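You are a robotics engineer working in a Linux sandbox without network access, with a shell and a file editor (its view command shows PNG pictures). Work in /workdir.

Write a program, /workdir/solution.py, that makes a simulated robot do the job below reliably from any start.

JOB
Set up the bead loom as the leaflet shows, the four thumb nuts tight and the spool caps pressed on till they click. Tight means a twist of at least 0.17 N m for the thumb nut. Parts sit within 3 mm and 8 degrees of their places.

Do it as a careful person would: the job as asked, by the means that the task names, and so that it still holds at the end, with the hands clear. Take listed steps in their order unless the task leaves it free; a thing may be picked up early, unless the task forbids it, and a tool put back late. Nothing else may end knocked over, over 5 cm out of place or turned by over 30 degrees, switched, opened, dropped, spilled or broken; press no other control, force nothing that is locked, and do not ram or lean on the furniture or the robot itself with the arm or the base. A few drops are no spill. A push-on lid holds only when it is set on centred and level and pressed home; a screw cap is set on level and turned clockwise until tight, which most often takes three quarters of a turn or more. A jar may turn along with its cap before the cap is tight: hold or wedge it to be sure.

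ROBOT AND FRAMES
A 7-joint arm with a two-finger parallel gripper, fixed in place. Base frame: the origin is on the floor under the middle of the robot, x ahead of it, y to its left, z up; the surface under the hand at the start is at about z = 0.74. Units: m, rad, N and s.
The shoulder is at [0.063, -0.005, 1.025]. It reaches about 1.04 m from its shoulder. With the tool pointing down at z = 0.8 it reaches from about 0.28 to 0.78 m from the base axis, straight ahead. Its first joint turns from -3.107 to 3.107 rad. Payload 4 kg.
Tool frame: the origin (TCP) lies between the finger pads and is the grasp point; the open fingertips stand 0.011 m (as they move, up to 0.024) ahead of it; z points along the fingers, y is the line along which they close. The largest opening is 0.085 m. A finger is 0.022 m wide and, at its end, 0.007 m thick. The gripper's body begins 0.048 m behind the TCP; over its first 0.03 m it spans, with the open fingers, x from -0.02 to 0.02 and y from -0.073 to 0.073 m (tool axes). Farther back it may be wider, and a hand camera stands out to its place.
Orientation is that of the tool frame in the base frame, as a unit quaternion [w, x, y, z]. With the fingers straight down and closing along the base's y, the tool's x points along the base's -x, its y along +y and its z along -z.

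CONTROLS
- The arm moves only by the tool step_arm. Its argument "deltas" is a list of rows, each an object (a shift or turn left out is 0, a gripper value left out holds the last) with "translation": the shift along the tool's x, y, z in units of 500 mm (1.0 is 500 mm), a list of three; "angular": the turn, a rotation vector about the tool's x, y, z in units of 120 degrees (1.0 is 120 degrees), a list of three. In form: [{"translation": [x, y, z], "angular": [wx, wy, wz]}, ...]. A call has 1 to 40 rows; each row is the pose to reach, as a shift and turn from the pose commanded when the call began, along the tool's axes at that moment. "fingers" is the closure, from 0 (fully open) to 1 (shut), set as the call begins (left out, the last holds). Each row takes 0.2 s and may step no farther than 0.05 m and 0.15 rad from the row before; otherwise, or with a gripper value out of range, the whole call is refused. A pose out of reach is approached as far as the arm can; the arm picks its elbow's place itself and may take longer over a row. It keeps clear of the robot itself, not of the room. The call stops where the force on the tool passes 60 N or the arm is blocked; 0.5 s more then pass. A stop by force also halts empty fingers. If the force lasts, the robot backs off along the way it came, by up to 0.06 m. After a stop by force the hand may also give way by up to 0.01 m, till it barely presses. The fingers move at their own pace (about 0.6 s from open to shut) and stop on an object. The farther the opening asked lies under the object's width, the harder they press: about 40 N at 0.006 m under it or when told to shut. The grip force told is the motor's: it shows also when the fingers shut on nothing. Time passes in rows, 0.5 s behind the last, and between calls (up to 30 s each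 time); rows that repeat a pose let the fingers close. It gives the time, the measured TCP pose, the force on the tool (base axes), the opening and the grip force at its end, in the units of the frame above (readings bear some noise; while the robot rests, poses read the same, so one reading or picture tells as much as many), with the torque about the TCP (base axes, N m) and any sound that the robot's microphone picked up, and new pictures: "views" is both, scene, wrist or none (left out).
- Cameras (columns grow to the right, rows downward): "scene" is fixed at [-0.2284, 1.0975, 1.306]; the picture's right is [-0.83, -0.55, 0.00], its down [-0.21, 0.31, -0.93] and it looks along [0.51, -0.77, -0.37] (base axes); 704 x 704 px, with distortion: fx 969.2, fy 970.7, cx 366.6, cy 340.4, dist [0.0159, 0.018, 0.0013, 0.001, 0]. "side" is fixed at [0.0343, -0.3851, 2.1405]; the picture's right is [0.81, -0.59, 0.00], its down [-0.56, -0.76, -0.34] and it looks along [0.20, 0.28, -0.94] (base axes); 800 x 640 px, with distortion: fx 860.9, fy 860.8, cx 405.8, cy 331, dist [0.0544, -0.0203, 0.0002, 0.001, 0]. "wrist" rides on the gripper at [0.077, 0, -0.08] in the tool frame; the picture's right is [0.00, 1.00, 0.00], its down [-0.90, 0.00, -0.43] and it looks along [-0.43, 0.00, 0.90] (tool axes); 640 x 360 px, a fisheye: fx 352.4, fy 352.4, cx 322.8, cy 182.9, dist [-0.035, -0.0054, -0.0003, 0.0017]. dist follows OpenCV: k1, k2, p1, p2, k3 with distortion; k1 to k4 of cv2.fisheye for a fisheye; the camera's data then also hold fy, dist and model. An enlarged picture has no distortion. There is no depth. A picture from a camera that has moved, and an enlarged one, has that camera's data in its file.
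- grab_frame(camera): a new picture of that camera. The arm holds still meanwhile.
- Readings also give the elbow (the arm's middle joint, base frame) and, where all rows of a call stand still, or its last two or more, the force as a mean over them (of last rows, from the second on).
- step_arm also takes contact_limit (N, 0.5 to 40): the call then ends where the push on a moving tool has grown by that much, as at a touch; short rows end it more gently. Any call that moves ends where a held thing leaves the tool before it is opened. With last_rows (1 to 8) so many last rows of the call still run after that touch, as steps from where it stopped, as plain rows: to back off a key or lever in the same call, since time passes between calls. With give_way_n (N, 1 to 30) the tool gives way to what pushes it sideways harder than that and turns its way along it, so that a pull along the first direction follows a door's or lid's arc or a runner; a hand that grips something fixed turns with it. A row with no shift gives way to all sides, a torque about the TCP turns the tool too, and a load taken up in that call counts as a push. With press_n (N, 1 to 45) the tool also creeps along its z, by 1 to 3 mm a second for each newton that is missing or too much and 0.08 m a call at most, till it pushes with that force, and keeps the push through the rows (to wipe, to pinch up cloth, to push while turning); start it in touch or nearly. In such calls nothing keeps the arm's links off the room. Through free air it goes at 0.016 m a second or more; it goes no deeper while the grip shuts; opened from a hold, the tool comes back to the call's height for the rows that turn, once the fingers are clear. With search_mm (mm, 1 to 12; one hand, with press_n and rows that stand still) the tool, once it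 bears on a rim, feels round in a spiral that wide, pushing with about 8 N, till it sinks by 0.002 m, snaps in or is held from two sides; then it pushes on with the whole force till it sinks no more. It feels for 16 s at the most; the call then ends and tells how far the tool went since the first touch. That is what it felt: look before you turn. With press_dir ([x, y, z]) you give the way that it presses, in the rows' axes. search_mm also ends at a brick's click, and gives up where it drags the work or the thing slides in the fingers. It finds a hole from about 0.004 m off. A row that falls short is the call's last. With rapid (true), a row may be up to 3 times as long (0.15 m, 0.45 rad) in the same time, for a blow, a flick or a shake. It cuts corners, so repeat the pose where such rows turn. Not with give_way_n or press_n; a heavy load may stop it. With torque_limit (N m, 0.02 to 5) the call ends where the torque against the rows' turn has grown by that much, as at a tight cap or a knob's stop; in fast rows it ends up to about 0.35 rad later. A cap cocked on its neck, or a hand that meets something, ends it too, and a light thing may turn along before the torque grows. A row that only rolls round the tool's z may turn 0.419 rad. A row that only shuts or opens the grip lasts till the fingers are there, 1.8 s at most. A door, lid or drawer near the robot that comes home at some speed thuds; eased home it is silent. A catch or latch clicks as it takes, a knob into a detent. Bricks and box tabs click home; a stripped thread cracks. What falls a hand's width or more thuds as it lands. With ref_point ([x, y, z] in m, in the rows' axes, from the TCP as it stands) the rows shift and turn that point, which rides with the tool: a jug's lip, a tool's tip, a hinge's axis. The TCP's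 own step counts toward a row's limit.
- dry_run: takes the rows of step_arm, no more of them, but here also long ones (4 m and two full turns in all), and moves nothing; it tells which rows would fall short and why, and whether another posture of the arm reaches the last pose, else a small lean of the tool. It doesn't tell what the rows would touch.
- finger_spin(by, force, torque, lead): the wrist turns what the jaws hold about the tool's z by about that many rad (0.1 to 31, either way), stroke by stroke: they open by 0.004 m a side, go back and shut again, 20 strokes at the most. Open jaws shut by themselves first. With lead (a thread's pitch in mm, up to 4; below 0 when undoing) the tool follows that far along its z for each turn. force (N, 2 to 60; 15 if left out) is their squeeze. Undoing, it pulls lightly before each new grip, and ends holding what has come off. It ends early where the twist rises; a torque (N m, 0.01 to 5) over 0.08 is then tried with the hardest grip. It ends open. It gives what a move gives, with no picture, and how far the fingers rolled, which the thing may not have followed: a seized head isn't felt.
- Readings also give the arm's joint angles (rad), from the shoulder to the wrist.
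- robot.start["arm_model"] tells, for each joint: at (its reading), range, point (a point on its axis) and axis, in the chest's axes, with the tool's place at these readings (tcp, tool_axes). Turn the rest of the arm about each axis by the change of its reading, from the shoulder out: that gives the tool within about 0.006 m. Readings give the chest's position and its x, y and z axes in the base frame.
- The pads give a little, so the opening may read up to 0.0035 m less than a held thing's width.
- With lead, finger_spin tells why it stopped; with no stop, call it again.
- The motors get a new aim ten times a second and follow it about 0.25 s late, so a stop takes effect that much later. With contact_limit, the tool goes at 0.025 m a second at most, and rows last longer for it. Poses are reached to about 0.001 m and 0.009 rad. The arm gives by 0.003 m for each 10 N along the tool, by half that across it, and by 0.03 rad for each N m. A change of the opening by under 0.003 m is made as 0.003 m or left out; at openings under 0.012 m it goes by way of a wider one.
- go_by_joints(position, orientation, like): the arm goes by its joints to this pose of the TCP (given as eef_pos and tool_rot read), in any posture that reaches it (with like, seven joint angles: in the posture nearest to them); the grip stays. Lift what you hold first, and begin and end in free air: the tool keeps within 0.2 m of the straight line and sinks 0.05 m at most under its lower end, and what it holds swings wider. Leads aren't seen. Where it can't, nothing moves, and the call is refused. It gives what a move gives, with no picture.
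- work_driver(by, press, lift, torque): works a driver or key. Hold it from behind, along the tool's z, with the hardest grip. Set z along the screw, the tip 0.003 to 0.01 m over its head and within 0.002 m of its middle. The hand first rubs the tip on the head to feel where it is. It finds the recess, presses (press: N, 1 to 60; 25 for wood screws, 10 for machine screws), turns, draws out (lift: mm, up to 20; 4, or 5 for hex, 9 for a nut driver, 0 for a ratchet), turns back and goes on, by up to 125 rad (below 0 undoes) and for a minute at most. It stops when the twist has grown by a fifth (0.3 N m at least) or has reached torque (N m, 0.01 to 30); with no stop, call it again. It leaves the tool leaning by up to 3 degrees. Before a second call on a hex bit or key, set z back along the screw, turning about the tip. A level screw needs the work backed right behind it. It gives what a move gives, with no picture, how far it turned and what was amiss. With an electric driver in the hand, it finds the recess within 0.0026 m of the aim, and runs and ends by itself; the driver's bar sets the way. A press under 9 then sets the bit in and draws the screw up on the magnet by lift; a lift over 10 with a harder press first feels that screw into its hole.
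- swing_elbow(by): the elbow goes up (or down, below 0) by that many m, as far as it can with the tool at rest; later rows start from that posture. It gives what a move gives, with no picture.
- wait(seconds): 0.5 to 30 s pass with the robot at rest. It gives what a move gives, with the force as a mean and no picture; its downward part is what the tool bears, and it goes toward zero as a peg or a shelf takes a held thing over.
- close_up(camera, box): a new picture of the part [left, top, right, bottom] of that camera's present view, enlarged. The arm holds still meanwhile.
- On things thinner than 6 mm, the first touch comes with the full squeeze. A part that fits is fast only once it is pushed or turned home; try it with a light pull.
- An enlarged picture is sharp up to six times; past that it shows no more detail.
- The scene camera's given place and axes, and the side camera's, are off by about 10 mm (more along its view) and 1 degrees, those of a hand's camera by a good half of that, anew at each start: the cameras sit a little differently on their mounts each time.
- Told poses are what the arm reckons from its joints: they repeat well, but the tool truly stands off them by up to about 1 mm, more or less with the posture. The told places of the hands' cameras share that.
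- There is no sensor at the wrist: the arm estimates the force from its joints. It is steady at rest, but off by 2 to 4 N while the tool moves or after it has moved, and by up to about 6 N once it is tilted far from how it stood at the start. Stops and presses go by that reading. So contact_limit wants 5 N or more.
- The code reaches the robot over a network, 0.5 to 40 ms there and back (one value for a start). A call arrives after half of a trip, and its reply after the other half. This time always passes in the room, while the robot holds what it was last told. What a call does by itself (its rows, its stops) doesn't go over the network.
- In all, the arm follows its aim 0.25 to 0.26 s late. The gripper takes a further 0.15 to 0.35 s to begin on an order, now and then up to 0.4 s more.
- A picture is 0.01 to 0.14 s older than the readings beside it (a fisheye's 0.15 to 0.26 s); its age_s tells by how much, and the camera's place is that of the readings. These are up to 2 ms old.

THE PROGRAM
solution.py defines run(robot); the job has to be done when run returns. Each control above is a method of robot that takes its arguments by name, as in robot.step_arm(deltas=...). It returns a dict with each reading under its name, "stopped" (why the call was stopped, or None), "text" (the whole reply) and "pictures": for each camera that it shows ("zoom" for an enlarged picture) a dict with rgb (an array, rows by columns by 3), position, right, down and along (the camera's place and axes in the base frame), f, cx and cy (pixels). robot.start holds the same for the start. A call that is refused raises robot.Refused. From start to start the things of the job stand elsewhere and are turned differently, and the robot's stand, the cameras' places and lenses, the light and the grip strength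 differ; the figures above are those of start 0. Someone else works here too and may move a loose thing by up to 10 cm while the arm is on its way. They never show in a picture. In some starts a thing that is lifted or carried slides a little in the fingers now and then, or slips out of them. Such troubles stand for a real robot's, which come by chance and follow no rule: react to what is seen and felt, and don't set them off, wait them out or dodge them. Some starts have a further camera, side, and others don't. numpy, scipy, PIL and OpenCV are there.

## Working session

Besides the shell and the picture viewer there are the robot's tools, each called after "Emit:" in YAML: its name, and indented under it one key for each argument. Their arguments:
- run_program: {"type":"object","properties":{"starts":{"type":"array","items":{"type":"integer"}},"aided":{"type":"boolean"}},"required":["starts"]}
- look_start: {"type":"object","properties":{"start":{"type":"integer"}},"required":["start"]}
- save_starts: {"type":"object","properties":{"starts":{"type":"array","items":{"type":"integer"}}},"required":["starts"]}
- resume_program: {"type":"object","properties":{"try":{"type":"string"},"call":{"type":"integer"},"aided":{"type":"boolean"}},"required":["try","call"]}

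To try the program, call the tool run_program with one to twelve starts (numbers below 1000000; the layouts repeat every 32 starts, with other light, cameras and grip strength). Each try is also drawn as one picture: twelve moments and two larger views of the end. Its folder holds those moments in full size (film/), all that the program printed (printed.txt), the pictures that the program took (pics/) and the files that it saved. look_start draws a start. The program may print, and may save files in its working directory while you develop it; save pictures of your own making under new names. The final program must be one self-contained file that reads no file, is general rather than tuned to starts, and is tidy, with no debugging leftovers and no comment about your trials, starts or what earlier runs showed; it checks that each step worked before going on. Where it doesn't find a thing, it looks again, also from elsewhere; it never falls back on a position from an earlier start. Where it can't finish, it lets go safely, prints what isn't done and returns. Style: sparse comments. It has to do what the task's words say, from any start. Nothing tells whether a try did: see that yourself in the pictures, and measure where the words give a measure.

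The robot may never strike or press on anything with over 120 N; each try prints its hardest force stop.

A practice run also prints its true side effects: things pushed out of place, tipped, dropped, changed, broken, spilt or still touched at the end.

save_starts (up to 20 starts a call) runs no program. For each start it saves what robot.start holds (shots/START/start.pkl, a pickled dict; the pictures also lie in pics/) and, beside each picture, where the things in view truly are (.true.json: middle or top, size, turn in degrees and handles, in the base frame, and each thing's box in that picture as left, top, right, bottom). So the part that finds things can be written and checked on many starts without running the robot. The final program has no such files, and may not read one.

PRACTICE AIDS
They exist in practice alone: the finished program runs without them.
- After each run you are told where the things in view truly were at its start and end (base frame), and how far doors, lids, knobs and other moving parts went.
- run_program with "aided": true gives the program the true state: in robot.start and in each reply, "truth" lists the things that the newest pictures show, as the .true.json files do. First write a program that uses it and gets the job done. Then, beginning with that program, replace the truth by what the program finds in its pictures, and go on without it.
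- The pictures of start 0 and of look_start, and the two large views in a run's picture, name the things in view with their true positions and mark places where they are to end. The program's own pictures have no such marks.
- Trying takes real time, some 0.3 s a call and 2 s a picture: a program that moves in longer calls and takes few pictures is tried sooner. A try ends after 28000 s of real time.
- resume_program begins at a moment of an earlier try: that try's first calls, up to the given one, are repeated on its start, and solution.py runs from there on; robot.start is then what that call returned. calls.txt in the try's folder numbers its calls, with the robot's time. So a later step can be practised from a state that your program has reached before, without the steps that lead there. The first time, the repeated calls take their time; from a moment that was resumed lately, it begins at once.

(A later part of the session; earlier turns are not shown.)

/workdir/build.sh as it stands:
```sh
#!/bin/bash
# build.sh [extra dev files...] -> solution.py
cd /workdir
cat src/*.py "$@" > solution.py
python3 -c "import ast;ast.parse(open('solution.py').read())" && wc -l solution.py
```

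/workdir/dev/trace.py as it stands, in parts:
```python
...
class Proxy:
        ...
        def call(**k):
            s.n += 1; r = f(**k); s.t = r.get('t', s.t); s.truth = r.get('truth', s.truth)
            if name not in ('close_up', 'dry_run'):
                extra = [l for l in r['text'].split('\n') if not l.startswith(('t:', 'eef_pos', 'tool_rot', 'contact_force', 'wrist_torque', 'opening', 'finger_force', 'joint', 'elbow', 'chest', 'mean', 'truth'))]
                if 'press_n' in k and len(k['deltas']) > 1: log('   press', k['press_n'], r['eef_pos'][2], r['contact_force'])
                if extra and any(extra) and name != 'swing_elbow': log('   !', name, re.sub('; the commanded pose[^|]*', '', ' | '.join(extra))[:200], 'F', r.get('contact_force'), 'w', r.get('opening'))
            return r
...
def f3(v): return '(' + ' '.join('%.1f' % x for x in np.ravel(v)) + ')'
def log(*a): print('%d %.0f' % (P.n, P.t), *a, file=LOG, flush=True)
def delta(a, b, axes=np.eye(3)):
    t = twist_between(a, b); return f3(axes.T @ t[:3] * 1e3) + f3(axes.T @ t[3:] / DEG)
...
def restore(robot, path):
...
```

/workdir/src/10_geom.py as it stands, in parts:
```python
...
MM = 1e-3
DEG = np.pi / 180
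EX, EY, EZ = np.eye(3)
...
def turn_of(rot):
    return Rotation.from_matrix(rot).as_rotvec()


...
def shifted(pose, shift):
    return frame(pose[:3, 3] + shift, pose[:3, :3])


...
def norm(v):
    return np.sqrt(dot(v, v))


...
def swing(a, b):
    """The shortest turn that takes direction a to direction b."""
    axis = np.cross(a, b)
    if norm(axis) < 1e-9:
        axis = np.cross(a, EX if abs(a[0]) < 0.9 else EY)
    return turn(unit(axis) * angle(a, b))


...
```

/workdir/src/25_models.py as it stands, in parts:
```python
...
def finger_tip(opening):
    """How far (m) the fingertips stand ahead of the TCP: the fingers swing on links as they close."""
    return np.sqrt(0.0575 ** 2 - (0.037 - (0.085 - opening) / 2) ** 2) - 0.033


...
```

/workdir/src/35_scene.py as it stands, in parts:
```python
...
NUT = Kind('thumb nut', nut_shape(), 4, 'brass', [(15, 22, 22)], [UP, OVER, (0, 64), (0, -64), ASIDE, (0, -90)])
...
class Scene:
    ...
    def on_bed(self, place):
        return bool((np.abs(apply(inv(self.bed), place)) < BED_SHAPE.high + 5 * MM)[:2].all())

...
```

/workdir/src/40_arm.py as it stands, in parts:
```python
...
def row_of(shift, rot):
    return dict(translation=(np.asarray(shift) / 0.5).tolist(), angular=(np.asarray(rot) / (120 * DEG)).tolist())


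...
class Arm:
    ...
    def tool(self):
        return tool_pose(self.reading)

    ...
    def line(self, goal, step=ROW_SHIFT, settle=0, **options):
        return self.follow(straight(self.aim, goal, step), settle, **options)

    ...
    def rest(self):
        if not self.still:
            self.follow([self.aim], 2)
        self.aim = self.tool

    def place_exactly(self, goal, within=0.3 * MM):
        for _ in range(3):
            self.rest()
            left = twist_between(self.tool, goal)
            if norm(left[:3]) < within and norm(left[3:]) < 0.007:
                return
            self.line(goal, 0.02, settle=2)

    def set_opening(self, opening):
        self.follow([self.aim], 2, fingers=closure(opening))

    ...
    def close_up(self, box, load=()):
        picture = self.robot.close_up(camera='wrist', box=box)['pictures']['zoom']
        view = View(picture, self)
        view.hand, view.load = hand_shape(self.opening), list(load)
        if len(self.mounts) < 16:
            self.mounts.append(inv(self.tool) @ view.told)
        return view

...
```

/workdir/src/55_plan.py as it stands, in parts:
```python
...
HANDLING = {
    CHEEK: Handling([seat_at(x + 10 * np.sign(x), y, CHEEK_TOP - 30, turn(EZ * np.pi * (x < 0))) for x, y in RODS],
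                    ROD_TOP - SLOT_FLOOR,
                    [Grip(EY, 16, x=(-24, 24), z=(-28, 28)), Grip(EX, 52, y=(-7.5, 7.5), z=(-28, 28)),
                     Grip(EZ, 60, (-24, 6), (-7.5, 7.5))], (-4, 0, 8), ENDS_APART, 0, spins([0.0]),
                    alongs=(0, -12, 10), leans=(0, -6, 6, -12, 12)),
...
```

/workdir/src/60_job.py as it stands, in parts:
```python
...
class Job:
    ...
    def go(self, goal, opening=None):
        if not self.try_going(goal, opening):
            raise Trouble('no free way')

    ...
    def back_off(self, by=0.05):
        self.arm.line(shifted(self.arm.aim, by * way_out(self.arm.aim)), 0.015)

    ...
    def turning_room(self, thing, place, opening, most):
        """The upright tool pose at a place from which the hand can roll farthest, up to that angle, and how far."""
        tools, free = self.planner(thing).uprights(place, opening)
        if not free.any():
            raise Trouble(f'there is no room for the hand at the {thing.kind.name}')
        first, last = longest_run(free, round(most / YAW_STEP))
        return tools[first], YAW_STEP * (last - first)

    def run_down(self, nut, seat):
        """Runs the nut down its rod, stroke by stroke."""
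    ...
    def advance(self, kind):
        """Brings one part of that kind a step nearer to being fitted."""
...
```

```bash
cd /workdir/runs && for k in 0 1 2 3 4 5; do echo "== $k"; grep -h "TIGHTEN\|XX\|PRESS\|ran down\|survey" 033_start$k/log.txt | cut -c1-110 | awk '{k=$3" "$4" "$5; if (k==p) n++; else n=0; p=k; if (n<3) print}' | head -42; done
```

```text
== 0
59 54 survey n 18 fix (2.9 -6.8 9.5)(-0.2 0.4 -0.0) bed (519.3 -19.8 740.4)
519 778 ran down 13 37.99 grip 39.6
578 829 TIGHTEN False torque 0.307 h 3.3
694 1028 ran down 13 38.00 grip 39.5
755 1082 XX inspect Trouble('the thumb nut is not where it was')
814 1139 survey n 10 fix (2.9 -6.8 9.5)(-0.2 0.4 -0.0) bed (520.4 -16.9 740.2)
823 1163 ran down 1 0.31 grip 40.3
884 1215 TIGHTEN True torque 0.263 h -0.3
898 1235 ran down 2 0.15 grip 39.9
958 1286 TIGHTEN True torque 0.298 h -1.8
1069 1467 ran down 13 37.91 grip 40.0
1129 1518 TIGHTEN False torque 0.354 h 3.2
1144 1535 XX track_bed Trouble('the bed is not where it was')
1147 1543 XX set_down Trouble('the thumb nut slipped out of the fingers')
1207 1599 survey n 7 fix (2.9 -6.8 9.5)(-0.2 0.4 -0.0) bed (512.9 -113.0 744.4)
1207 1599 XX advance Trouble('no bridge is in sight')
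1267 1671 survey n 8 fix (2.9 -6.8 9.5)(-0.2 0.4 -0.0) bed (512.9 -113.3 745.0)
1330 1746 survey n 8 fix (2.9 -6.8 9.5)(-0.2 0.4 -0.0) bed (513.0 -113.5 745.3)
1351 1785 ran down 3 0.22 grip 39.5
1411 1836 TIGHTEN True torque 0.236 h 0.0
1539 2047 ran down 13 37.57 grip 40.1
1599 2097 XX inspect Trouble('the thumb nut is not where it was')
1660 2158 survey n 7 fix (2.9 -6.8 9.5)(-0.2 0.4 -0.0) bed (514.9 -114.0 744.9)
1668 2181 ran down 1 0.14 grip 39.5
1728 2232 TIGHTEN True torque 0.261 h -0.1
1851 2413 PRESS False clicks 0 h 0.7
1866 2437 PRESS False clicks 0 h 0.9
1881 2461 PRESS False clicks 0 h 1.6
2000 2614 survey n 4 fix (2.9 -6.8 9.5)(-0.2 0.4 -0.0) bed (517.4 -114.2 745.3)
2016 2652 PRESS False clicks 0 h 0.8
2031 2676 PRESS True clicks 0 h 0.3
2046 2694 XX advance Trouble('the spool cap has slid too far in the fingers')
2111 2765 survey n 3 fix (2.9 -6.8 9.5)(-0.2 0.4 -0.0) bed (518.0 -114.0 745.3)
2156 2836 PRESS False clicks 0 h 1.0
2171 2860 PRESS False clicks 0 h 1.7
2186 2884 PRESS False clicks 0 h 1.6
2275 2992 survey n 3 fix (2.9 -6.8 9.5)(-0.2 0.4 -0.0) bed (519.6 -114.5 745.2)
2291 3029 PRESS False clicks 0 h 1.7
2306 3052 PRESS False clicks 0 h 1.8
2321 3075 PRESS False clicks 0 h 1.6
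2381 3171 PRESS True clicks 0 h 0.6
2442 3230 survey n 2 fix (2.9 -6.8 9.5)(-0.2 0.4 -0.0) bed (521.9 -114.5 745.1)
== 1
57 53 survey n 18 fix (2.9 4.2 -7.9)(-0.5 0.1 -0.2) bed (565.4 -1.3 740.9)
323 454 XX inspect Trouble('the thumb nut is not where it was')
382 514 survey n 10 fix (2.9 4.2 -7.9)(-0.5 0.1 -0.2) bed (565.3 -1.2 740.8)
495 728 ran down 13 38.00 grip 29.6
556 784 XX inspect Trouble('the thumb nut is not where it was')
616 842 survey n 10 fix (2.9 4.2 -7.9)(-0.5 0.1 -0.2) bed (565.8 0.2 741.0)
625 870 ran down 1 0.85 grip 28.6
686 923 TIGHTEN True torque 0.326 h -0.4
797 1113 ran down 13 38.00 grip 30.0
858 1167 XX inspect Trouble('the thumb nut is not where it was')
917 1226 survey n 9 fix (2.9 4.2 -7.9)(-0.5 0.1 -0.2) bed (566.4 0.9 740.8)
1044 1449 ran down 13 37.62 grip 29.8
1103 1501 TIGHTEN False torque 0.217 h 2.6
1124 1530 ran down 3 0.42 grip 29.8
1184 1581 TIGHTEN True torque 0.230 h 0.3
1240 1649 XX advance Trouble('the thumb nut does not go in')
1244 1654 XX set_down Trouble('the thumb nut slipped out of the fingers')
1303 1714 survey n 8 fix (2.9 4.2 -7.9)(-0.5 0.1 -0.2) bed (566.6 0.8 741.0)
1313 1743 ran down 1 1.62 grip 29.9
1373 1795 TIGHTEN False torque 0.144 h -0.3
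1381 1809 ran down 1 1.27 grip 29.9
1441 1860 TIGHTEN True torque 0.228 h -0.6
1601 2126 ran down 15 37.99 grip 30.2
1660 2178 XX inspect Trouble('the thumb nut is not where it was')
1720 2237 survey n 7 fix (2.9 4.2 -7.9)(-0.5 0.1 -0.2) bed (567.5 1.8 740.8)
1735 2270 ran down 2 1.62 grip 29.8
1795 2322 TIGHTEN True torque 0.270 h -0.3
1900 2468 PRESS False clicks 0 h 1.7
1915 2493 PRESS False clicks 0 h 1.9
1928 2516 PRESS False clicks 0 h 1.8
2043 2665 survey n 4 fix (2.9 4.2 -7.9)(-0.5 0.1 -0.2) bed (568.6 1.9 740.9)
2060 2705 PRESS False clicks 0 h 1.9
2075 2729 PRESS False clicks 0 h 3.3
2090 2753 PRESS False clicks 0 h 1.9
2205 2906 survey n 4 fix (2.9 4.2 -7.9)(-0.5 0.1 -0.2) bed (569.2 2.0 741.0)
2221 2944 PRESS False clicks 0 h 1.2
2236 2969 PRESS False clicks 0 h 1.9
2251 2993 PRESS False clicks 0 h 1.9
2371 3152 survey n 4 fix (2.9 4.2 -7.9)(-0.5 0.1 -0.2) bed (569.9 1.8 740.9)
2388 3194 PRESS False clicks 0 h 2.0
2403 3218 PRESS False clicks 0 h 1.6
2418 3242 PRESS False clicks 0 h 1.8
== 2
59 56 survey n 18 fix (-1.5 0.3 1.8)(-0.1 -0.2 0.1) bed (508.7 -57.0 740.4)
426 638 ran down 13 37.72 grip 43.2
486 690 TIGHTEN False torque 0.233 h 4.3
603 885 ran down 14 37.99 grip 43.6
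664 939 TIGHTEN False torque 0.298 h 2.0
685 967 ran down 3 0.59 grip 43.2
745 1019 TIGHTEN False torque 0.238 h 2.1
766 1049 ran down 3 0.92 grip 44.2
828 1104 TIGHTEN True torque 0.322 h 1.0
945 1301 ran down 14 37.99 grip 43.4
1006 1356 TIGHTEN True torque 0.268 h 1.1
1117 1542 ran down 13 38.00 grip 44.0
1178 1598 XX inspect Trouble('the thumb nut is not where it was')
1239 1660 survey n 8 fix (-1.5 0.3 1.8)(-0.1 -0.2 0.1) bed (508.3 -54.5 740.6)
1247 1683 ran down 1 0.16 grip 42.9
1305 1733 TIGHTEN True torque 0.279 h -0.2
1319 1753 ran down 2 0.23 grip 43.5
1379 1805 TIGHTEN True torque 0.379 h -0.8
1501 1988 PRESS False clicks 0 h 1.7
1516 2013 PRESS False clicks 0 h 1.5
1531 2038 PRESS False clicks 0 h 1.6
1652 2197 survey n 4 fix (-1.5 0.3 1.8)(-0.1 -0.2 0.1) bed (509.2 -54.3 740.5)
1669 2239 PRESS False clicks 0 h 1.4
1684 2263 PRESS False clicks 0 h 1.6
1699 2287 PRESS False clicks 0 h 1.2
1817 2444 survey n 4 fix (-1.5 0.3 1.8)(-0.1 -0.2 0.1) bed (509.9 -54.6 740.7)
1831 2482 PRESS False clicks 0 h 1.2
1846 2507 PRESS False clicks 0 h 1.3
1861 2531 PRESS True clicks 0 h 0.4
1945 2663 PRESS False clicks 0 h 1.1
1960 2687 PRESS False clicks 0 h 1.1
1973 2709 PRESS False clicks 0 h 1.1
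2060 2818 survey n 3 fix (-1.5 0.3 1.8)(-0.1 -0.2 0.1) bed (510.3 -54.5 740.6)
2076 2855 PRESS False clicks 0 h 0.8
2091 2880 PRESS False clicks 0 h 0.9
2105 2904 PRESS False clicks 0 h 1.2
2225 3065 survey n 3 fix (-1.5 0.3 1.8)(-0.1 -0.2 0.1) bed (510.7 -54.6 740.6)
2241 3104 PRESS False clicks 0 h 1.3
2256 3129 PRESS False clicks 0 h 1.3
2269 3152 PRESS False clicks 0 h 1.4
2388 3309 survey n 3 fix (-1.5 0.3 1.8)(-0.1 -0.2 0.1) bed (511.1 -54.9 740.7)
2404 3347 PRESS False clicks 0 h 1.4
== 3
60 57 survey n 18 fix (-2.8 3.7 -5.1)(-0.3 -0.4 0.6) bed (481.2 57.7 740.2)
476 729 ran down 15 37.99 grip 25.6
537 786 TIGHTEN False torque 0.321 h 1.6
660 991 ran down 15 38.00 grip 25.8
721 1046 TIGHTEN False torque 0.194 h 2.0
754 1096 ran down 5 4.13 grip 26.5
815 1152 TIGHTEN True torque 0.263 h -0.0
930 1346 ran down 14 38.00 grip 26.0
991 1403 TIGHTEN False torque 0.286 h 1.2
1012 1433 ran down 3 2.28 grip 25.7
1072 1486 TIGHTEN True torque 0.231 h -0.1
1084 1506 XX advance Trouble('the thumb nut slipped out of the fingers')
1143 1565 survey n 8 fix (-2.8 3.7 -5.1)(-0.3 -0.4 0.6) bed (482.5 59.0 740.6)
1153 1595 ran down 1 1.62 grip 25.6
1213 1648 TIGHTEN True torque 0.268 h -0.6
1329 1845 ran down 14 38.00 grip 26.0
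1390 1900 TIGHTEN True torque 0.294 h -0.1
1494 2041 PRESS False clicks 0 h 1.5
1509 2065 PRESS False clicks 0 h 1.7
1524 2090 PRESS False clicks 0 h 1.6
1643 2248 survey n 4 fix (-2.8 3.7 -5.1)(-0.3 -0.4 0.6) bed (482.6 59.1 740.5)
1660 2293 PRESS False clicks 0 h 1.3
1675 2318 PRESS False clicks 0 h 1.5
1690 2342 PRESS False clicks 0 h 1.5
1809 2499 survey n 4 fix (-2.8 3.7 -5.1)(-0.3 -0.4 0.6) bed (483.1 59.1 740.5)
1825 2540 PRESS False clicks 0 h 1.4
1840 2564 PRESS False clicks 0 h 1.2
1855 2589 PRESS False clicks 0 h 1.5
1976 2753 survey n 4 fix (-2.8 3.7 -5.1)(-0.3 -0.4 0.6) bed (483.5 59.2 740.4)
1993 2796 PRESS False clicks 0 h 1.3
2006 2818 PRESS False clicks 0 h 1.4
2020 2842 PRESS False clicks 0 h 1.3
== 4
56 53 survey n 18 fix (-1.7 8.7 8.5)(-0.2 0.0 0.1) bed (639.5 80.6 740.7)
426 632 ran down 13 37.99 grip 21.6
486 686 XX inspect Trouble('the thumb nut is not where it was')
543 741 survey n 10 fix (-1.7 8.7 8.5)(-0.2 0.0 0.1) bed (639.3 82.1 740.8)
552 768 ran down 1 1.62 grip 21.4
612 820 TIGHTEN False torque 0.080 h -0.4
621 836 ran down 1 1.62 grip 22.0
681 889 TIGHTEN False torque 0.077 h 0.1
690 905 ran down 1 1.63 grip 22.0
750 957 TIGHTEN False torque 0.125 h -0.3
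759 972 ran down 1 1.62 grip 21.9
818 1023 TIGHTEN False torque 0.110 h -1.4
827 1039 ran down 1 1.62 grip 21.7
887 1091 TIGHTEN False torque 0.090 h -0.2
943 1144 survey n 10 fix (-1.7 8.7 8.5)(-0.2 0.0 0.1) bed (639.8 83.0 740.7)
952 1171 ran down 1 1.62 grip 21.8
1012 1223 TIGHTEN False torque 0.083 h -0.1
1021 1239 ran down 1 1.62 grip 22.1
1081 1292 TIGHTEN False torque 0.091 h -0.2
1091 1309 ran down 1 1.62 grip 21.7
1151 1362 TIGHTEN False torque 0.123 h -0.8
1160 1378 ran down 1 1.62 grip 21.6
1220 1431 TIGHTEN False torque 0.105 h -0.6
1229 1446 ran down 1 1.62 grip 21.2
1289 1498 TIGHTEN False torque 0.073 h -0.6
1298 1514 ran down 1 1.62 grip 21.1
1358 1566 TIGHTEN False torque 0.081 h -0.5
1367 1582 ran down 1 1.62 grip 21.2
1427 1635 TIGHTEN False torque 0.126 h -0.4
1482 1690 survey n 10 fix (-1.7 8.7 8.5)(-0.2 0.0 0.1) bed (640.1 84.4 741.0)
1491 1718 ran down 1 1.62 grip 22.0
1552 1772 TIGHTEN False torque 0.046 h -0.7
1561 1788 ran down 1 1.63 grip 21.7
1621 1840 TIGHTEN False torque 0.084 h -0.4
1630 1856 ran down 1 1.62 grip 21.9
1690 1907 TIGHTEN False torque 0.138 h 0.6
1704 1935 ran down 2 3.73 grip 21.6
1765 1987 TIGHTEN False torque 0.090 h -0.5
1774 2006 ran down 1 1.62 grip 21.4
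1834 2058 TIGHTEN False torque 0.094 h -0.4
1843 2075 ran down 1 1.62 grip 21.5
1903 2127 TIGHTEN False torque 0.099 h -0.2
== 5
59 54 survey n 18 fix (-0.5 -1.5 6.2)(0.3 -0.2 0.0) bed (584.3 144.4 740.4)
208 321 XX set_down Trouble('a move fell short')
276 402 survey n 15 fix (-0.5 -1.5 6.2)(0.3 -0.2 0.0) bed (584.2 144.4 740.6)
408 599 XX set_down Trouble('the bridge slipped out of the fingers')
468 659 survey n 11 fix (-0.5 -1.5 6.2)(0.3 -0.2 0.0) bed (584.2 144.5 740.5)
511 733 XX advance Trouble('the thumb nut slipped out of the fingers')
571 790 survey n 10 fix (-0.5 -1.5 6.2)(0.3 -0.2 0.0) bed (584.1 144.5 740.4)
688 1002 ran down 14 37.96 grip 32.7
749 1056 TIGHTEN False torque 0.277 h 1.9
782 1109 ran down 5 6.63 grip 32.6
843 1162 TIGHTEN True torque 0.270 h 0.6
954 1350 ran down 13 37.95 grip 32.6
1015 1403 TIGHTEN False torque 0.203 h 3.2
1027 1419 XX advance Trouble('the thumb nut slipped out of the fingers')
1086 1476 survey n 9 fix (-0.5 -1.5 6.2)(0.3 -0.2 0.0) bed (563.0 167.4 740.6)
1095 1504 ran down 1 1.62 grip 32.7
1155 1555 TIGHTEN True torque 0.289 h -0.2
1285 1774 ran down 13 38.00 grip 33.3
1346 1828 TIGHTEN False torque 0.278 h 1.4
1362 1848 XX see_held Trouble('the thumb nut slipped out of the fingers')
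1409 1893 survey n 8 fix (-0.5 -1.5 6.2)(0.3 -0.2 0.0) bed (611.9 424.1 740.6)
1417 1915 ran down 1 0.25 grip 32.6
1477 1966 TIGHTEN True torque 0.257 h -0.6
1490 1988 XX see_held Trouble('the thumb nut slipped out of the fingers')
1538 2033 survey n 6 fix (-0.5 -1.5 6.2)(0.3 -0.2 0.0) bed (612.2 424.3 740.6)
1698 2289 survey n 7 fix (-0.5 -1.5 6.2)(0.3 -0.2 0.0) bed (612.0 424.1 740.7)
1748 2378 XX set_down Trouble('the thumb nut slipped out of the fingers')
1796 2426 survey n 7 fix (-0.5 -1.5 6.2)(0.3 -0.2 0.0) bed (612.2 424.0 741.2)
1900 2585 survey n 7 fix (-0.5 -1.5 6.2)(0.3 -0.2 0.0) bed (612.0 424.2 740.6)
2006 2785 XX set_down Trouble('the thumb nut slipped out of the fingers')
2054 2830 survey n 6 fix (-0.5 -1.5 6.2)(0.3 -0.2 0.0) bed (612.2 424.2 740.7)
2054 2830 XX advance Trouble('no thumb nut is in sight')
2102 2891 survey n 6 fix (-0.5 -1.5 6.2)(0.3 -0.2 0.0) bed (611.8 424.2 740.8)
2102 2891 XX advance Trouble('no thumb nut is in sight')
2149 2951 survey n 6 fix (-0.5 -1.5 6.2)(0.3 -0.2 0.0) bed (612.2 424.2 740.4)
2149 2951 XX advance Trouble('no thumb nut is in sight')
2196 3012 survey n 6 fix (-0.5 -1.5 6.2)(0.3 -0.2 0.0) bed (611.9 424.3 740.7)
```

```bash
cd /workdir/runs && for k in 0 1 2 3 4 5; do echo "== $k"; grep -h "twist\|  press 45" 033_start$k/log.txt | head -9 | cut -c1-150; done; sed -n '/^426/,/^486/p' 033_start4/log.txt | cut -c1-170 | head -20;  sed -n '/^1860/,/^1930/p' 033_start1/log.txt | cut -c1-170
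```

```text
== 0
545 800 twist {} z 891.6 [-1.1  0.6 -1.9] [-0.09 -0.12 -0.11]
549 807    press 45 0.8714 [-15.4, -3.3, 46.1]
573 824 twist {'press_n': 45} z 871.2 [-8.4 -7.6 43.5] [0.2  0.19 0.22]
720 1050 twist {} z 892.0 [-0.4 -1.  -1.6] [-0.1  -0.11 -0.12]
726 1059    press 45 0.8713 [-14.9, -3.9, 45.0]
750 1077 twist {'press_n': 45} z 871.4 [ -9.2 -11.   46. ] [0.14 0.17 0.19]
848 1182 twist {} z 891.6 [-0.7 -1.2 -2. ] [-0.1  -0.15 -0.13]
854 1191    press 45 0.8714 [-16.0, -3.6, 44.7]
878 1208 twist {'press_n': 45} z 871.3 [-8.8 -9.3 45.9] [0.13 0.1  0.17]
== 1
521 751 twist {} z 892.6 [-0.5 -2.5  0.3] [-0.03  0.03 -0.09]
527 760    press 45 0.8706 [-13.4, -5.0, 44.1]
551 778 twist {'press_n': 45} z 870.6 [ -5.9 -11.4  45.3] [0.29 0.29 0.26]
651 891 twist {} z 892.3 [-0.7 -1.  -1.1] [-0.05 -0.07 -0.08]
657 900    press 45 0.8708 [-14.1, -5.2, 44.5]
681 917 twist {'press_n': 45} z 870.7 [ -6.9 -12.5  44.5] [0.29 0.27 0.25]
823 1135 twist {} z 891.9 [-0.5 -1.8  1.1] [-0.02 -0.02 -0.03]
829 1144    press 45 0.8707 [-13.7, 1.6, 45.2]
853 1162 twist {'press_n': 45} z 870.9 [-10.   -8.   44.1] [0.16 0.27 0.11]
== 2
451 658 twist {} z 891.0 [-0.5  0.6 -1.2] [ 0.07 -0.   -0.01]
457 667    press 45 0.8707 [-10.5, -1.1, 44.8]
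481 685 twist {'press_n': 45} z 870.7 [-7.4 -6.8 44.7] [0.3  0.26 0.24]
629 908 twist {} z 892.3 [0.  1.9 0.5] [-0.01  0.01 -0.04]
635 917    press 45 0.8708 [-11.3, 0.1, 44.6]
659 935 twist {'press_n': 45} z 870.5 [-9.2 -7.6 44.1] [0.33 0.29 0.29]
710 988 twist {} z 892.1 [ 0.1  0.4 -1.1] [ 0.02  0.02 -0.02]
716 997    press 45 0.8707 [-8.7, 1.3, 43.2]
740 1015 twist {'press_n': 45} z 870.5 [-8.6 -8.9 44.3] [0.36 0.2  0.29]
== 3
502 753 twist {} z 891.1 [0.5 0.6 1.9] [0.03 0.09 0.01]
508 762    press 45 0.8707 [-12.6, -3.2, 46.0]
532 780 twist {'press_n': 45} z 870.6 [-5.3 -6.4 45.2] [0.52 0.35 0.38]
686 1014 twist {} z 892.0 [0.4 0.8 1.1] [0.14 0.18 0.07]
692 1024    press 45 0.8707 [-12.5, -2.1, 43.9]
716 1042 twist {'press_n': 45} z 870.7 [-9.3 -6.5 44.7] [0.39 0.33 0.32]
780 1119 twist {} z 890.9 [0.2 1.8 3.7] [0.06 0.14 0.08]
786 1128    press 45 0.8706 [-13.4, -2.6, 44.2]
810 1147 twist {'press_n': 45} z 870.7 [-7.4 -7.1 46. ] [0.31 0.31 0.41]
== 4
452 655 twist {} z 892.5 [ 0.4 -1.5 -1.1] [0.13 0.1  0.1 ]
457 663    press 45 0.8706 [-13.4, -6.1, 44.1]
481 681 twist {'press_n': 45} z 870.7 [ -6.3 -11.8  44.4] [0.15 0.17 0.22]
577 789 twist {} z 892.7 [-1.5 -0.3 -1.2] [0.13 0.06 0.07]
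583 798    press 45 0.8707 [-14.7, -7.0, 45.0]
607 816 twist {'press_n': 45} z 870.7 [-7.5 -9.7 45.4] [0.25 0.15 0.18]
646 857 twist {} z 892.1 [-0.3 -1.6 -0.1] [0.14 0.07 0.06]
652 866    press 45 0.8705 [-14.8, -6.6, 45.1]
676 884 twist {'press_n': 45} z 870.9 [ -6.5 -12.5  45.8] [0.15 0.15 0.18]
== 5
714 1025 twist {} z 891.2 [-1.3 -0.1  2.3] [-0.06 -0.04 -0.04]
720 1034    press 45 0.8704 [-14.3, 0.0, 44.3]
744 1051 twist {'press_n': 45} z 870.7 [-11.5  -5.9  47.1] [0.18 0.2  0.26]
808 1131 twist {} z 891.2 [-1.3  0.   2. ] [-0.02  0.   -0.03]
814 1140    press 45 0.8705 [-14.7, 1.0, 44.9]
838 1158 twist {'press_n': 45} z 870.7 [-8.7 -6.  45.1] [0.19 0.24 0.27]
980 1372 twist {} z 891.4 [0.4 1.3 3.2] [-0.06  0.    0.02]
986 1381    press 45 0.8706 [-11.7, -4.1, 44.7]
1010 1399 twist {'press_n': 45} z 870.8 [-4.3 -9.5 43.4] [0.18 0.16 0.22]
426 632 ran down 13 37.99 grip 21.6
452 655 twist {} z 892.5 [ 0.4 -1.5 -1.1] [0.13 0.1  0.1 ]
457 663    press 45 0.8706 [-13.4, -6.1, 44.1]
481 681 twist {'press_n': 45} z 870.7 [ -6.3 -11.8  44.4] [0.15 0.17 0.22]
486 686 XX inspect Trouble('the thumb nut is not where it was')
```

```bash
cd /workdir; grep -h -A3 "press 45" runs/033_start1/log.txt | sed -n '60,75p' | cut -c1-170; awk '$1>=1860 && $1<=1916' runs/033_start1/log.txt | cut -c1-170; grep -n -i "click" runs/033_start*/log.txt | grep -v PRESS | cut -c1-220 | head -12
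cat dev/nutlab.py > /tmp/x.py; cat >> /tmp/x.py <<'EOF'
def experiment(robot):
    job = restore(robot, '/workdir/runs/033_start4/state0426.pkl'); arm = job.arm; arm.rest()
    nut = [t for t in job.scene.loose if t.kind is NUT and job.scene.on_bed(t.place)][0]
    seat = min(HANDLING[NUT].seats, key=lambda s: norm((job.scene.bed @ s)[:3, 3] - nut.place))
    def yaw():
        r = robot.close_up(camera='wrist', box=[200, 100, 450, 300])
        t = [t for t in r['truth'] if 'nut' in t['name'] and norm(np.array(t['centre'][:2]) - nut.place[:2]) < .01]
        return (t[0]['yaw'] % 360, t[0]['centre']) if t else None
    log('yaw', yaw(), nut.place)
    def top(opening, force=45, shift=0):
        place = np.r_[nut.place[:2], (job.scene.bed @ seat)[2, 3] + nut.shape.high[2] + finger_tip(opening)]
        start, _ = job.turning_room(nut, place, opening, 1.0)
        job.go(shifted(start, 0.02 * EZ), opening)
        arm.place_exactly(shifted(start, 0.004 * EZ))
        r = arm.call('step_arm', deltas=[{}] * 10, press_n=force)
        log('top', opening, 'at', f3((arm.tool[:3, 3] - place) * 1e3), delta(start, arm.tool), r['opening'], r['wrist_torque'])
        for b in range(3):
            T = []
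            for k in range(8): T.append(arm.call('step_arm', deltas=[row_of(0 * EZ, .04 * EZ)], press_n=force)['wrist_torque'])
            log('   ', yaw(), np.mean(T, 0).round(2), arm.force, f3((arm.tool[:3, 3] - place) * 1e3), 'tilt', f3(arm.tool[:2, 2] / DEG), arm.opening)
        job.back_off(0.02); arm.rest(); log('   after', yaw(), arm.reading['wrist_torque'])
    top(0.0); top(0.008); top(0.013); top(0.017); top(0.0)
EOF
./build.sh dev/trace.py /tmp/x.py
```

```text
--
1936 2533    press 45 0.8344 [-14.4, -0.8, 44.7]
1941 2538 confirm spool cap sup 0.89 col 0.07
1941 2538 bed (0.2 -0.3 0.0)(0.0 -0.0 -0.0) sup 0.91
1941 2538 inspect spool cap (605.9 -38.9 805.6) tilt 0 moved (0.4 -0.2 0.3) sup 0.89 SEAT (-0.2 0.1 2.1) True
--
1949 2554    press 45 0.8345 [-14.9, -1.3, 44.9]
1954 2560 confirm spool cap sup 0.87 col 0.05
1954 2560 bed (-0.1 0.6 -0.4)(0.0 -0.0 0.3) sup 0.86
1954 2560 inspect spool cap (605.9 -38.7 804.7) tilt 0 moved (-0.0 0.1 -0.8) sup 0.87 SEAT (0.4 0.0 1.7) True
--
1964 2578    press 45 0.8342 [-12.2, -2.7, 44.8]
1969 2583 confirm spool cap sup 0.79 col 0.15
1969 2583 bed (0.3 -0.4 0.0)(-0.0 0.0 -0.6) sup 0.77
1969 2583 inspect spool cap (606.1 -38.5 805.2) tilt 1 moved (0.1 0.3 0.5) sup 0.79 SEAT (-0.6 0.2 2.2) True
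--
1865 2420 pick True lean 1 fit w 16.0/16.0 F 30.0 q3 0.38
1870 2425 held (0.4 0.2 -0.2)(0.0 0.5 -0.0) sup 0.85
1870 2425 bed (0.0 -0.0 -0.0)(-0.0 -0.0 -0.0) sup 0.71
1879 2436 held (0.2 0.0 -0.2)(-0.0 0.1 0.0) sup 0.83
1879 2436 slide True off (0.5 0.5 -3.5)(-0.1 0.3 0.1) F (-1.0 -2.2 3.4)
1885 2443 confirm spool cap sup 0.81 col 0.23
1885 2443 bed (0.3 0.5 0.4)(-0.0 0.0 -0.0) sup 0.90
1885 2443 inspect spool cap (605.6 -38.6 806.3) tilt 1 moved (-0.4 0.5 -0.0) sup 0.81 SEAT (0.2 0.1 3.1) True
1885 2443 -- done spool cap 14
1892 2455    press 15 0.8355 [-4.4, -2.1, 15.4]
1893 2458    press 25 0.8347 [-7.9, -1.6, 24.9]
1893 2458    ! step_arm heard: snap F [-7.9, -1.6, 24.9] w 0.0
1894 2460    press 35 0.8345 [-11.5, -1.3, 34.9]
1895 2463    press 45 0.8345 [-14.8, -1.4, 44.8]
1900 2468 confirm spool cap sup 0.85 col 0.21
1900 2468 bed (-0.0 -0.2 -0.1)(0.0 0.0 0.2) sup 0.79
1900 2468 inspect spool cap (605.6 -38.7 804.8) tilt 0 moved (0.0 -0.1 -1.5) sup 0.85 SEAT (0.3 -0.0 1.7) True
1900 2468 PRESS False clicks 0 h 1.7
1900 2468 -- done spool cap 14
1907 2480    press 15 0.8348 [-3.0, -0.7, 15.9]
1908 2482    press 25 0.8346 [-5.8, -0.4, 24.1]
1909 2485    press 35 0.8345 [-9.8, -0.1, 35.8]
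1910 2487    press 45 0.8344 [-13.6, 0.2, 45.4]
1915 2493 confirm spool cap sup 0.85 col 0.24
1915 2493 bed (-0.2 -0.4 -0.2)(-0.0 -0.0 -0.2) sup 0.88
1915 2493 inspect spool cap (605.4 -38.8 804.8) tilt 0 moved (-0.2 -0.2 0.0) sup 0.85 SEAT (-0.1 0.1 1.9) True
1915 2493 PRESS False clicks 0 h 1.9
1915 2493 -- done spool cap 14
2276 solution.py
```

Emit:
resume_program:
  try: "033_start4"
  call: 426
  aided: true

```text
start 4: the program ran to its end; ended at 666 s after 37 calls; force stops 0; side effects: none; picture: runs/034_start4/film.png
truly, at the start (base frame, m): loom bed middle [0.64, 0.08, 0.791], turned -90.0 degrees; loom cheek middle [0.568, 0.482, 0.779], turned 175.0 degrees; loom cheek middle [0.758, 0.246, 0.77], turned 37.0 degrees; loom cheek middle [0.653, 0.487, 0.779], turned 7.0 degrees; loom cheek middle [0.842, 0.353, 0.77], turned -160.0 degrees; warp roller middle [0.525, 0.258, 0.751], turned 87.0 degrees; spring bridge middle [0.715, -0.235, 0.757], turned 180.0 degrees; black thread spool middle [0.422, -0.3, 0.753], turned -92.0 degrees; teal seed bead tin middle [0.484, 0.345, 0.76], turned 90.0 degrees; warp roller middle [0.543, 0.39, 0.76], turned 180.0 degrees; spring bridge middle [0.606, -0.252, 0.757], turned 99.0 degrees; white thread spool middle [0.463, -0.197, 0.765], turned -54.0 degrees; red seed bead tin middle [0.47, 0.449, 0.76], turned 68.0 degrees; thumb nut middle [0.587, -0.113, 0.751], turned -66.0 degrees; thumb nut middle [0.555, -0.191, 0.757], turned -72.0 degrees; thumb nut middle [0.666, -0.115, 0.751], turned 38.0 degrees
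truly, at the end (base frame, m): loom bed middle [0.64, 0.082, 0.791], turned -90.0 degrees; loom cheek middle [0.689, -0.043, 0.789], turned -90.0 degrees; loom cheek middle [0.59, 0.207, 0.789], turned 90.0 degrees; loom cheek middle [0.69, 0.207, 0.789], turned 90.0 degrees; loom cheek middle [0.589, -0.043, 0.789], turned -90.0 degrees; warp roller middle [0.64, 0.218, 0.807], turned 90.0 degrees; spring bridge middle [0.64, 0.197, 0.827], turned -90.0 degrees; black thread spool middle [0.422, -0.3, 0.753], turned -92.0 degrees; teal seed bead tin middle [0.484, 0.345, 0.76], turned 90.0 degrees; warp roller middle [0.639, -0.055, 0.807], turned 90.0 degrees; spring bridge middle [0.64, -0.033, 0.827], turned 90.0 degrees; white thread spool middle [0.463, -0.197, 0.765], turned -54.0 degrees; red seed bead tin middle [0.47, 0.449, 0.76], turned 68.0 degrees; thumb nut middle [0.587, -0.113, 0.751], turned -66.0 degrees; thumb nut middle [0.555, -0.191, 0.757], turned -72.0 degrees; thumb nut middle [0.666, -0.115, 0.751], turned 38.0 degrees
          ~~~^^^^^^^
  File "solution.py", line 2267, in top
    job.go(shifted(start, 0.02 * EZ), opening)
    ~~~~~~^^^^^^^^^^^^^^^^^^^^^^^^^^^^^^^^^^^^
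  File "solution.py", line 1658, in go
    if not self.try_going(goal, opening):
           ~~~~~~~~~~~~~~^^^^^^^^^^^^^^^
  File "solution.py", line 1654, in try_going
    raise Trouble('a move fell short')
<run_path>.Trouble: a move fell short
```

```bash
cd /workdir && cat runs/034_start4/log.txt | cut -c1-220 | head -20; tail -5 runs/034_start4/calls.txt | cut -c1-400; grep -h "heard" runs/033_start*/log.txt | sed 's/^[0-9]* [0-9]* *//' | sed 's/ F \[.*, \([0-9.-]*\)\] w.*/ \1/' | sort | uniq -c | sort -rn | head -40
```

```text
2 633 yaw None [0.5890225  0.19499934 0.84565365]
6 643    press 45 0.8707 [-14.6, -6.0, 45.4]
6 643 top 0.0 at (0.4 0.1 -1.3) (0.4 0.1 -1.3)(0.1 -0.3 -0.0) 0.0 [-0.29, 0.61, 0.04]
15 649     None [-0.34  0.41  0.11] [-11.9  -7.4  46.3] (3.0 -1.3 -1.5) tilt (0.6 -0.1) 0.0
24 655     None [-0.39  0.46  0.11] [-8.  -8.9 44.9] (5.2 -3.5 -1.4) tilt (1.0 0.1) 0.0
33 661     None [-0.3   0.47  0.23] [ -7.1 -11.3  46. ] (6.4 -6.1 -1.3) tilt (1.0 0.0) 0.0
36 663    after None [-0.19, 0.01, 0.18]
37 666 Traceback (most recent call last):
  File "solution.py", line 2231, in run
    try: experiment(P)
         ~~~~~~~~~~^^^
  File "solution.py", line 2276, in experiment
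    top(0.0); top(0.008); top(0.013); top(0.017); top(0.0)
              ~~~^^^^^^^
  File "solution.py", line 2267, in top
    job.go(shifted(start, 0.02 * EZ), opening)
    ~~~~~~^^^^^^^^^^^^^^^^^^^^^^^^^^^^^^^^^^^^
  File "solution.py", line 1658, in go
    if not self.try_going(goal, opening):
           ~~~~~~~~~~~~~~^^^^^^^^^^^^^^^
459 660.8 s close_up
460 661.8 s step_arm
461 662.9 s step_arm
462 662.9 s close_up
463 665.9 s step_arm
      2 ! step_arm heard: snap 25.9
      2 ! step_arm heard: snap 24.9
      1 ! step_arm heard: thud | stopped in row 5: the held thing left the tool 2.3
      1 ! step_arm heard: thud | stopped in row 21: the held thing left the tool 2.6
      1 ! step_arm heard: thud 2.8
      1 ! step_arm heard: snap 15.9
      1 ! step_arm heard: snap 14.6
```

```bash
cd /workdir; grep -n "done\|inspect" runs/033_start4/log.txt | sed -n '20,34p' | cut -c1-120; ls runs/033_start4/state0[23]*
```

```text
59:227 326 inspect roller (639.3 -56.2 807.0) tilt 90 moved (-0.6 0.6 -0.1) sup 0.70 SEAT (-0.7 0.1 -0.9) True
60:227 326 -- done roller 4
61:227 326 -- done roller 5
62:231 331 inspect roller (522.9 257.7 750.7) tilt 90 moved (-0.4 -0.6 -0.1) sup 0.71 
70:255 365 inspect roller (639.7 216.6 807.6) tilt 89 moved (0.0 -0.8 0.8) sup 0.59 SEAT (0.4 0.3 -0.6) True
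71:255 365 -- done roller 5
72:255 365 -- done roller 6
73:259 372 inspect bridge (605.3 -250.8 753.2) tilt 0 moved (-0.1 0.6 -1.3) sup 0.81 
81:285 403 inspect bridge (639.6 -34.4 825.6) tilt 1 moved (0.2 0.4 0.9) sup 0.74 SEAT (-0.5 0.3 -0.5) True
82:285 403 -- done bridge 6
83:285 403 -- done bridge 7
84:289 408 inspect bridge (714.5 -234.9 755.8) tilt 1 moved (-0.0 -0.5 1.1) sup 0.82 
92:313 441 inspect bridge (639.0 196.0 825.6) tilt 0 moved (-0.5 0.2 1.4) sup 0.75 SEAT (-0.7 -0.4 -0.8) True
93:313 441 -- done bridge 7
94:313 441 -- done bridge 8
runs/033_start4/state0227.pkl
runs/033_start4/state0255.pkl
runs/033_start4/state0285.pkl
runs/033_start4/state0313.pkl
runs/033_start4/state0345.pkl
```

```bash
cd /workdir && cat > /tmp/toplab.py <<'EOF'
class TopLab:
    def __init__(s, robot, job):
        s.robot, s.job, s.arm = robot, job, job.arm
        s.nut = [t for t in job.scene.loose if t.kind is NUT and job.scene.on_bed(t.place)][0]
        s.seat = min(HANDLING[NUT].seats, key=lambda q: norm((job.scene.bed @ q)[:3, 3] - s.nut.place))
    def yaw(s):
        r = s.robot.close_up(camera='wrist', box=[200, 100, 450, 300])
        t = [t for t in r['truth'] if 'nut' in t['name'] and norm(np.array(t['centre'][:2]) - s.nut.place[:2]) < .015]
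        return (t[0]['yaw'] % 360, t[0]['centre'][:2]) if t else None
    def nudge(s, shift, roll=0.0):
        return s.arm.call('step_arm', deltas=[row_of(s.arm.tool[:3, :3].T @ shift, roll * EZ)])
    def top(s, opening, force=50, blocks=3, step=.04, level=True):
        job, arm, nut = s.job, s.arm, s.nut
        place = np.r_[nut.place[:2], (job.scene.bed @ s.seat)[2, 3] + nut.shape.high[2] + finger_tip(opening)]
        start, _ = job.turning_room(nut, place, opening, 1.0)
        job.go(shifted(start, 0.02 * EZ), opening)
        arm.place_exactly(shifted(start, 0.003 * EZ)); F0 = arm.force; sunk = 0
        def fix():
            F = arm.force - F0 - force * EZ
            return np.clip(F * [.15 * level, .15 * level, .25], -4, 4) * MM
        for k in range(9): d = fix(); sunk += d; r = s.nudge(d)
        log('top', opening, 'at', delta(start, arm.tool), r['opening'], r['wrist_torque'], arm.force - F0, 'aim', f3(sunk * 1e3))
        for b in range(blocks):
            T = [s.nudge(.3 * fix() * [0, 0, 1], step)['wrist_torque'] for k in range(8)]
            log('   ', s.yaw(), np.mean(T, 0).round(2), (arm.force - F0).round(1), f3((arm.tool[:3, 3] - place) * 1e3), 'tilt', f3(arm.tool[:2, 2] / DEG), arm.opening)
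        for k in range(4): s.nudge(-sunk / 4 + 0.002 * EZ)
        arm.rest(); log('   after', s.yaw(), arm.reading['wrist_torque'], f3((arm.tool[:3, 3] - place) * 1e3))
EOF
cat /tmp/toplab.py > dev/toplab.py; cat dev/toplab.py > /tmp/x.py; cat >> /tmp/x.py <<'EOF'
def experiment(robot):
    job = restore(robot, '/workdir/runs/033_start4/state0313.pkl'); arm = job.arm; arm.rest()
    best = job.best_grasp
    job.best_grasp = lambda things, seats: best([t for t in things if norm(t.place[:2] - [.555, -.191]) < .02], seats)
    job.advance(NUT)
    L = TopLab(robot, job); job.run_down(L.nut, L.seat); log('yaw', L.yaw())
    L.top(0.0); L.top(0.014); L.top(0.0)
EOF
./build.sh dev/trace.py /tmp/x.py
```

```text
2268 solution.py
```

Emit:
resume_program:
  try: "033_start4"
  call: 313
  aided: true

```text
start 4: the program ran to its end; ended at 743 s after 251 calls; force stops 0; side effects: none; picture: runs/035_start4/film.png
truly, at the start (base frame, m): loom bed middle [0.64, 0.08, 0.791], turned -90.0 degrees; loom cheek middle [0.568, 0.482, 0.779], turned 175.0 degrees; loom cheek middle [0.758, 0.246, 0.77], turned 37.0 degrees; loom cheek middle [0.653, 0.487, 0.779], turned 7.0 degrees; loom cheek middle [0.842, 0.353, 0.77], turned -160.0 degrees; warp roller middle [0.525, 0.258, 0.751], turned 87.0 degrees; spring bridge middle [0.715, -0.235, 0.757], turned 180.0 degrees; black thread spool middle [0.422, -0.3, 0.753], turned -92.0 degrees; teal seed bead tin middle [0.484, 0.345, 0.76], turned 90.0 degrees; warp roller middle [0.543, 0.39, 0.76], turned 180.0 degrees; spring bridge middle [0.606, -0.252, 0.757], turned 99.0 degrees; white thread spool middle [0.463, -0.197, 0.765], turned -54.0 degrees; red seed bead tin middle [0.47, 0.449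, 0.76], turned 68.0 degrees; thumb nut middle [0.587, -0.113, 0.751], turned -66.0 degrees; thumb nut middle [0.555, -0.191, 0.757], turned -72.0 degrees; thumb nut middle [0.666, -0.115, 0.751], turned 38.0 degrees
truly, at the end (base frame, m): loom bed middle [0.639, 0.086, 0.791], turned -91.0 degrees; loom cheek middle [0.687, -0.039, 0.789], turned -91.0 degrees; loom cheek middle [0.59, 0.212, 0.789], turned 89.0 degrees; loom cheek middle [0.691, 0.211, 0.789], turned 89.0 degrees; loom cheek middle [0.587, -0.037, 0.789], turned -91.0 degrees; warp roller middle [0.64, 0.223, 0.807], turned 89.0 degrees; spring bridge middle [0.64, 0.202, 0.827], turned -91.0 degrees; black thread spool middle [0.422, -0.3, 0.753], turned -92.0 degrees; teal seed bead tin middle [0.484, 0.345, 0.76], turned 90.0 degrees; warp roller middle [0.636, -0.05, 0.807], turned 89.0 degrees; spring bridge middle [0.637, -0.028, 0.827], turned 89.0 degrees; white thread spool middle [0.463, -0.197, 0.765], turned -54.0 degrees; red seed bead tin middle [0.47, 0.449, 0.76], turned 68.0 degrees; thumb nut middle [0.587, -0.113, 0.751], turned -66.0 degrees; thumb nut middle [0.591, 0.202, 0.839], turned -44.0 degrees; thumb nut middle [0.666, -0.115, 0.751], turned 38.0 degrees
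```

```bash
cd /workdir && sed -n '/ran down/,$p' runs/035_start4/log.txt | cut -c1-220 | head -40
```

```text
111 631 ran down 13 38.00 grip 21.1
112 631 yaw (332.0, [0.588, 0.196])
126 647 top 0.0 at (0.7 -0.7 -1.8)(0.2 -1.3 0.2) 0.0 [-0.29, 0.34, 0.09] [-4.5 -1.9 43. ] aim (-3.3 -2.0 -33.8)
135 653     (332.0, [0.588, 0.196]) [-0.38  0.37  0.13] [-3.3 -5.  47.7] (3.0 -2.7 -1.6) tilt (1.2 0.2) 0.0
144 659     (332.0, [0.588, 0.196]) [-0.35  0.34  0.15] [-3.2 -8.  49.3] (4.1 -4.9 -1.4) tilt (1.5 0.4) 0.0
153 665     (331.0, [0.588, 0.196]) [-0.22  0.52  0.24] [ -3.1 -10.2  49.8] (4.8 -7.4 -1.8) tilt (1.3 0.4) 0.0
159 669    after (331.0, [0.588, 0.196]) [-0.04, -0.36, 0.18] (0.6 -0.8 5.5)
172 682 top 0.014 at (-0.7 0.5 -1.9)(0.9 -0.9 -0.3) 0.016 [-0.01, 0.11, 0.19] [-6.4 -3.2 42. ] aim (-4.7 -1.1 -34.4)
181 688     (319.0, [0.588, 0.196]) [-0.05  0.3   0.22] [-8.5 -4.7 47.6] (-0.5 0.8 -2.1) tilt (1.1 0.6) 0.0164
190 696     (318.0, [0.588, 0.196]) [-0.23  0.31  0.2 ] [ 7.1 -1.9 23. ] (3.3 -1.4 -15.3) tilt (1.0 0.7) 0.0553
191 698    ! step_arm stopped in row 1: the held thing left the tool F [-1.3, 0.3, 1.8] w 0.0475
199 703     (317.0, [0.588, 0.196]) [-0.01 -0.06  0.09] [-1.6  1.1 15. ] (-4.6 7.5 -30.4) tilt (0.5 0.5) 0.0484
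202 706    ! step_arm stopped in row 1: the held thing left the tool F [-1.7, -2.0, 1.5] w 0.0176
205 708    after (316.0, [0.59, 0.202]) [-0.1, 0.0, 0.05] (-0.8 1.9 1.7)
218 721 top 0.0 at (-0.1 -0.6 -1.8)(0.4 -1.5 0.0) 0.0 [0.12, 0.01, 0.13] [-5.7 -3.7 42.9] aim (-5.4 -3.8 -34.5)
227 727     (316.0, [0.59, 0.202]) [-0.09  0.22  0.14] [-5.9 -6.  47.5] (0.6 -2.5 -1.8) tilt (1.7 0.3) 0.0
236 733     (316.0, [0.591, 0.202]) [0.   0.35 0.16] [-8.4 -6.8 50.7] (0.5 -4.3 -1.8) tilt (1.5 0.5) 0.0
245 739     (316.0, [0.591, 0.202]) [-0.01  0.38  0.22] [-8.8 -9.3 49.7] (-0.1 -5.8 -1.7) tilt (1.2 0.4) 0.0
251 743    after (316.0, [0.591, 0.202]) [0.16, -0.05, 0.12] (-0.1 0.3 6.2)
251 743 cpu 4
```

```bash
cd /workdir; cat >> dev/toplab.py <<'EOF'
    def steps(s, tag, n, step, fix=lambda: np.zeros(6)):
        T = []
        for k in range(n):
            d = fix(); R = s.arm.tool[:3, :3].T
            T.append(s.arm.call('step_arm', deltas=[row_of(R @ d[:3], R @ d[3:] + step * EZ)])['wrist_torque'])
        arm = s.arm
        log(tag, s.yaw(), np.mean(T, 0).round(2), 'sd %.2f' % np.std(T, 0)[2], arm.force, f3((arm.tool[:3, 3] - s.nut.place) * 1e3), 'tilt', f3(arm.tool[:2, 2] / DEG), arm.opening)
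    def side(s):
        job, arm, nut = s.job, s.arm, s.nut
        place = np.r_[nut.place[:2], (job.scene.bed @ s.seat @ HANDLING[NUT].grasp)[2, 3] + .5 * MM]
        start, _ = job.turning_room(nut, place, .036, 1.5)
        job.go(shifted(start, 0.03 * EZ), .036); arm.line(start, .01); arm.place_exactly(start)
    def off(s):
        s.arm.rest(); s.arm.set_opening(.036); s.job.back_off(.03); s.arm.rest()
    def level(s, opening, force=45, blocks=3, n=12, step=.015):
        job, arm, nut = s.job, s.arm, s.nut
        place = np.r_[nut.place[:2], (job.scene.bed @ s.seat)[2, 3] + nut.shape.high[2] + finger_tip(opening)]
        start, _ = job.turning_room(nut, place, opening, 1.0)
        job.go(shifted(start, 0.02 * EZ), opening)
        arm.place_exactly(shifted(start, 0.003 * EZ)); F0 = arm.force; total = np.zeros(6)
        def fix(g=1.0):
            F = arm.force - F0 - force * EZ
            d = g * np.r_[np.clip(F * [.25, .25, .4], -5, 5) * MM, turn_of(swing(arm.tool[:3, 2], -EZ))]
            total[:] += d
            return d
        s.steps('down', 12, 0, fix); log('  aim', f3(total[:3] * 1e3), f3(total[3:] / DEG))
        for b in range(blocks): s.steps('  top', n, step, lambda: fix(.4))
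        s.steps('up', 4, 0, lambda: -total / 4 + [0, 0, .002, 0, 0, 0]); arm.rest()
EOF
cat dev/toplab.py > /tmp/x.py; cat >> /tmp/x.py <<'EOF'
def experiment(robot):
    job = restore(robot, '/workdir/runs/035_start4/state0111.pkl'); arm = job.arm; arm.rest()
    L = TopLab(robot, job)
    L.side(); L.steps('idle', 24, .01); arm.set_opening(0)
    for k in range(4): L.steps('grip', 16, .015)
    for k in range(5): L.steps('undo', 12, -.015)
    for k in range(7): L.steps('redo', 12, .012)
    L.off()
    L.level(.009); L.level(0.0); L.level(.009)
    L.side(); arm.set_opening(0)
    for k in range(2): L.steps('grip', 16, .015)
    for k in range(2): L.steps('undo', 16, -.015)
    L.off()
EOF
./build.sh dev/trace.py /tmp/x.py
```

```text
2302 solution.py
```

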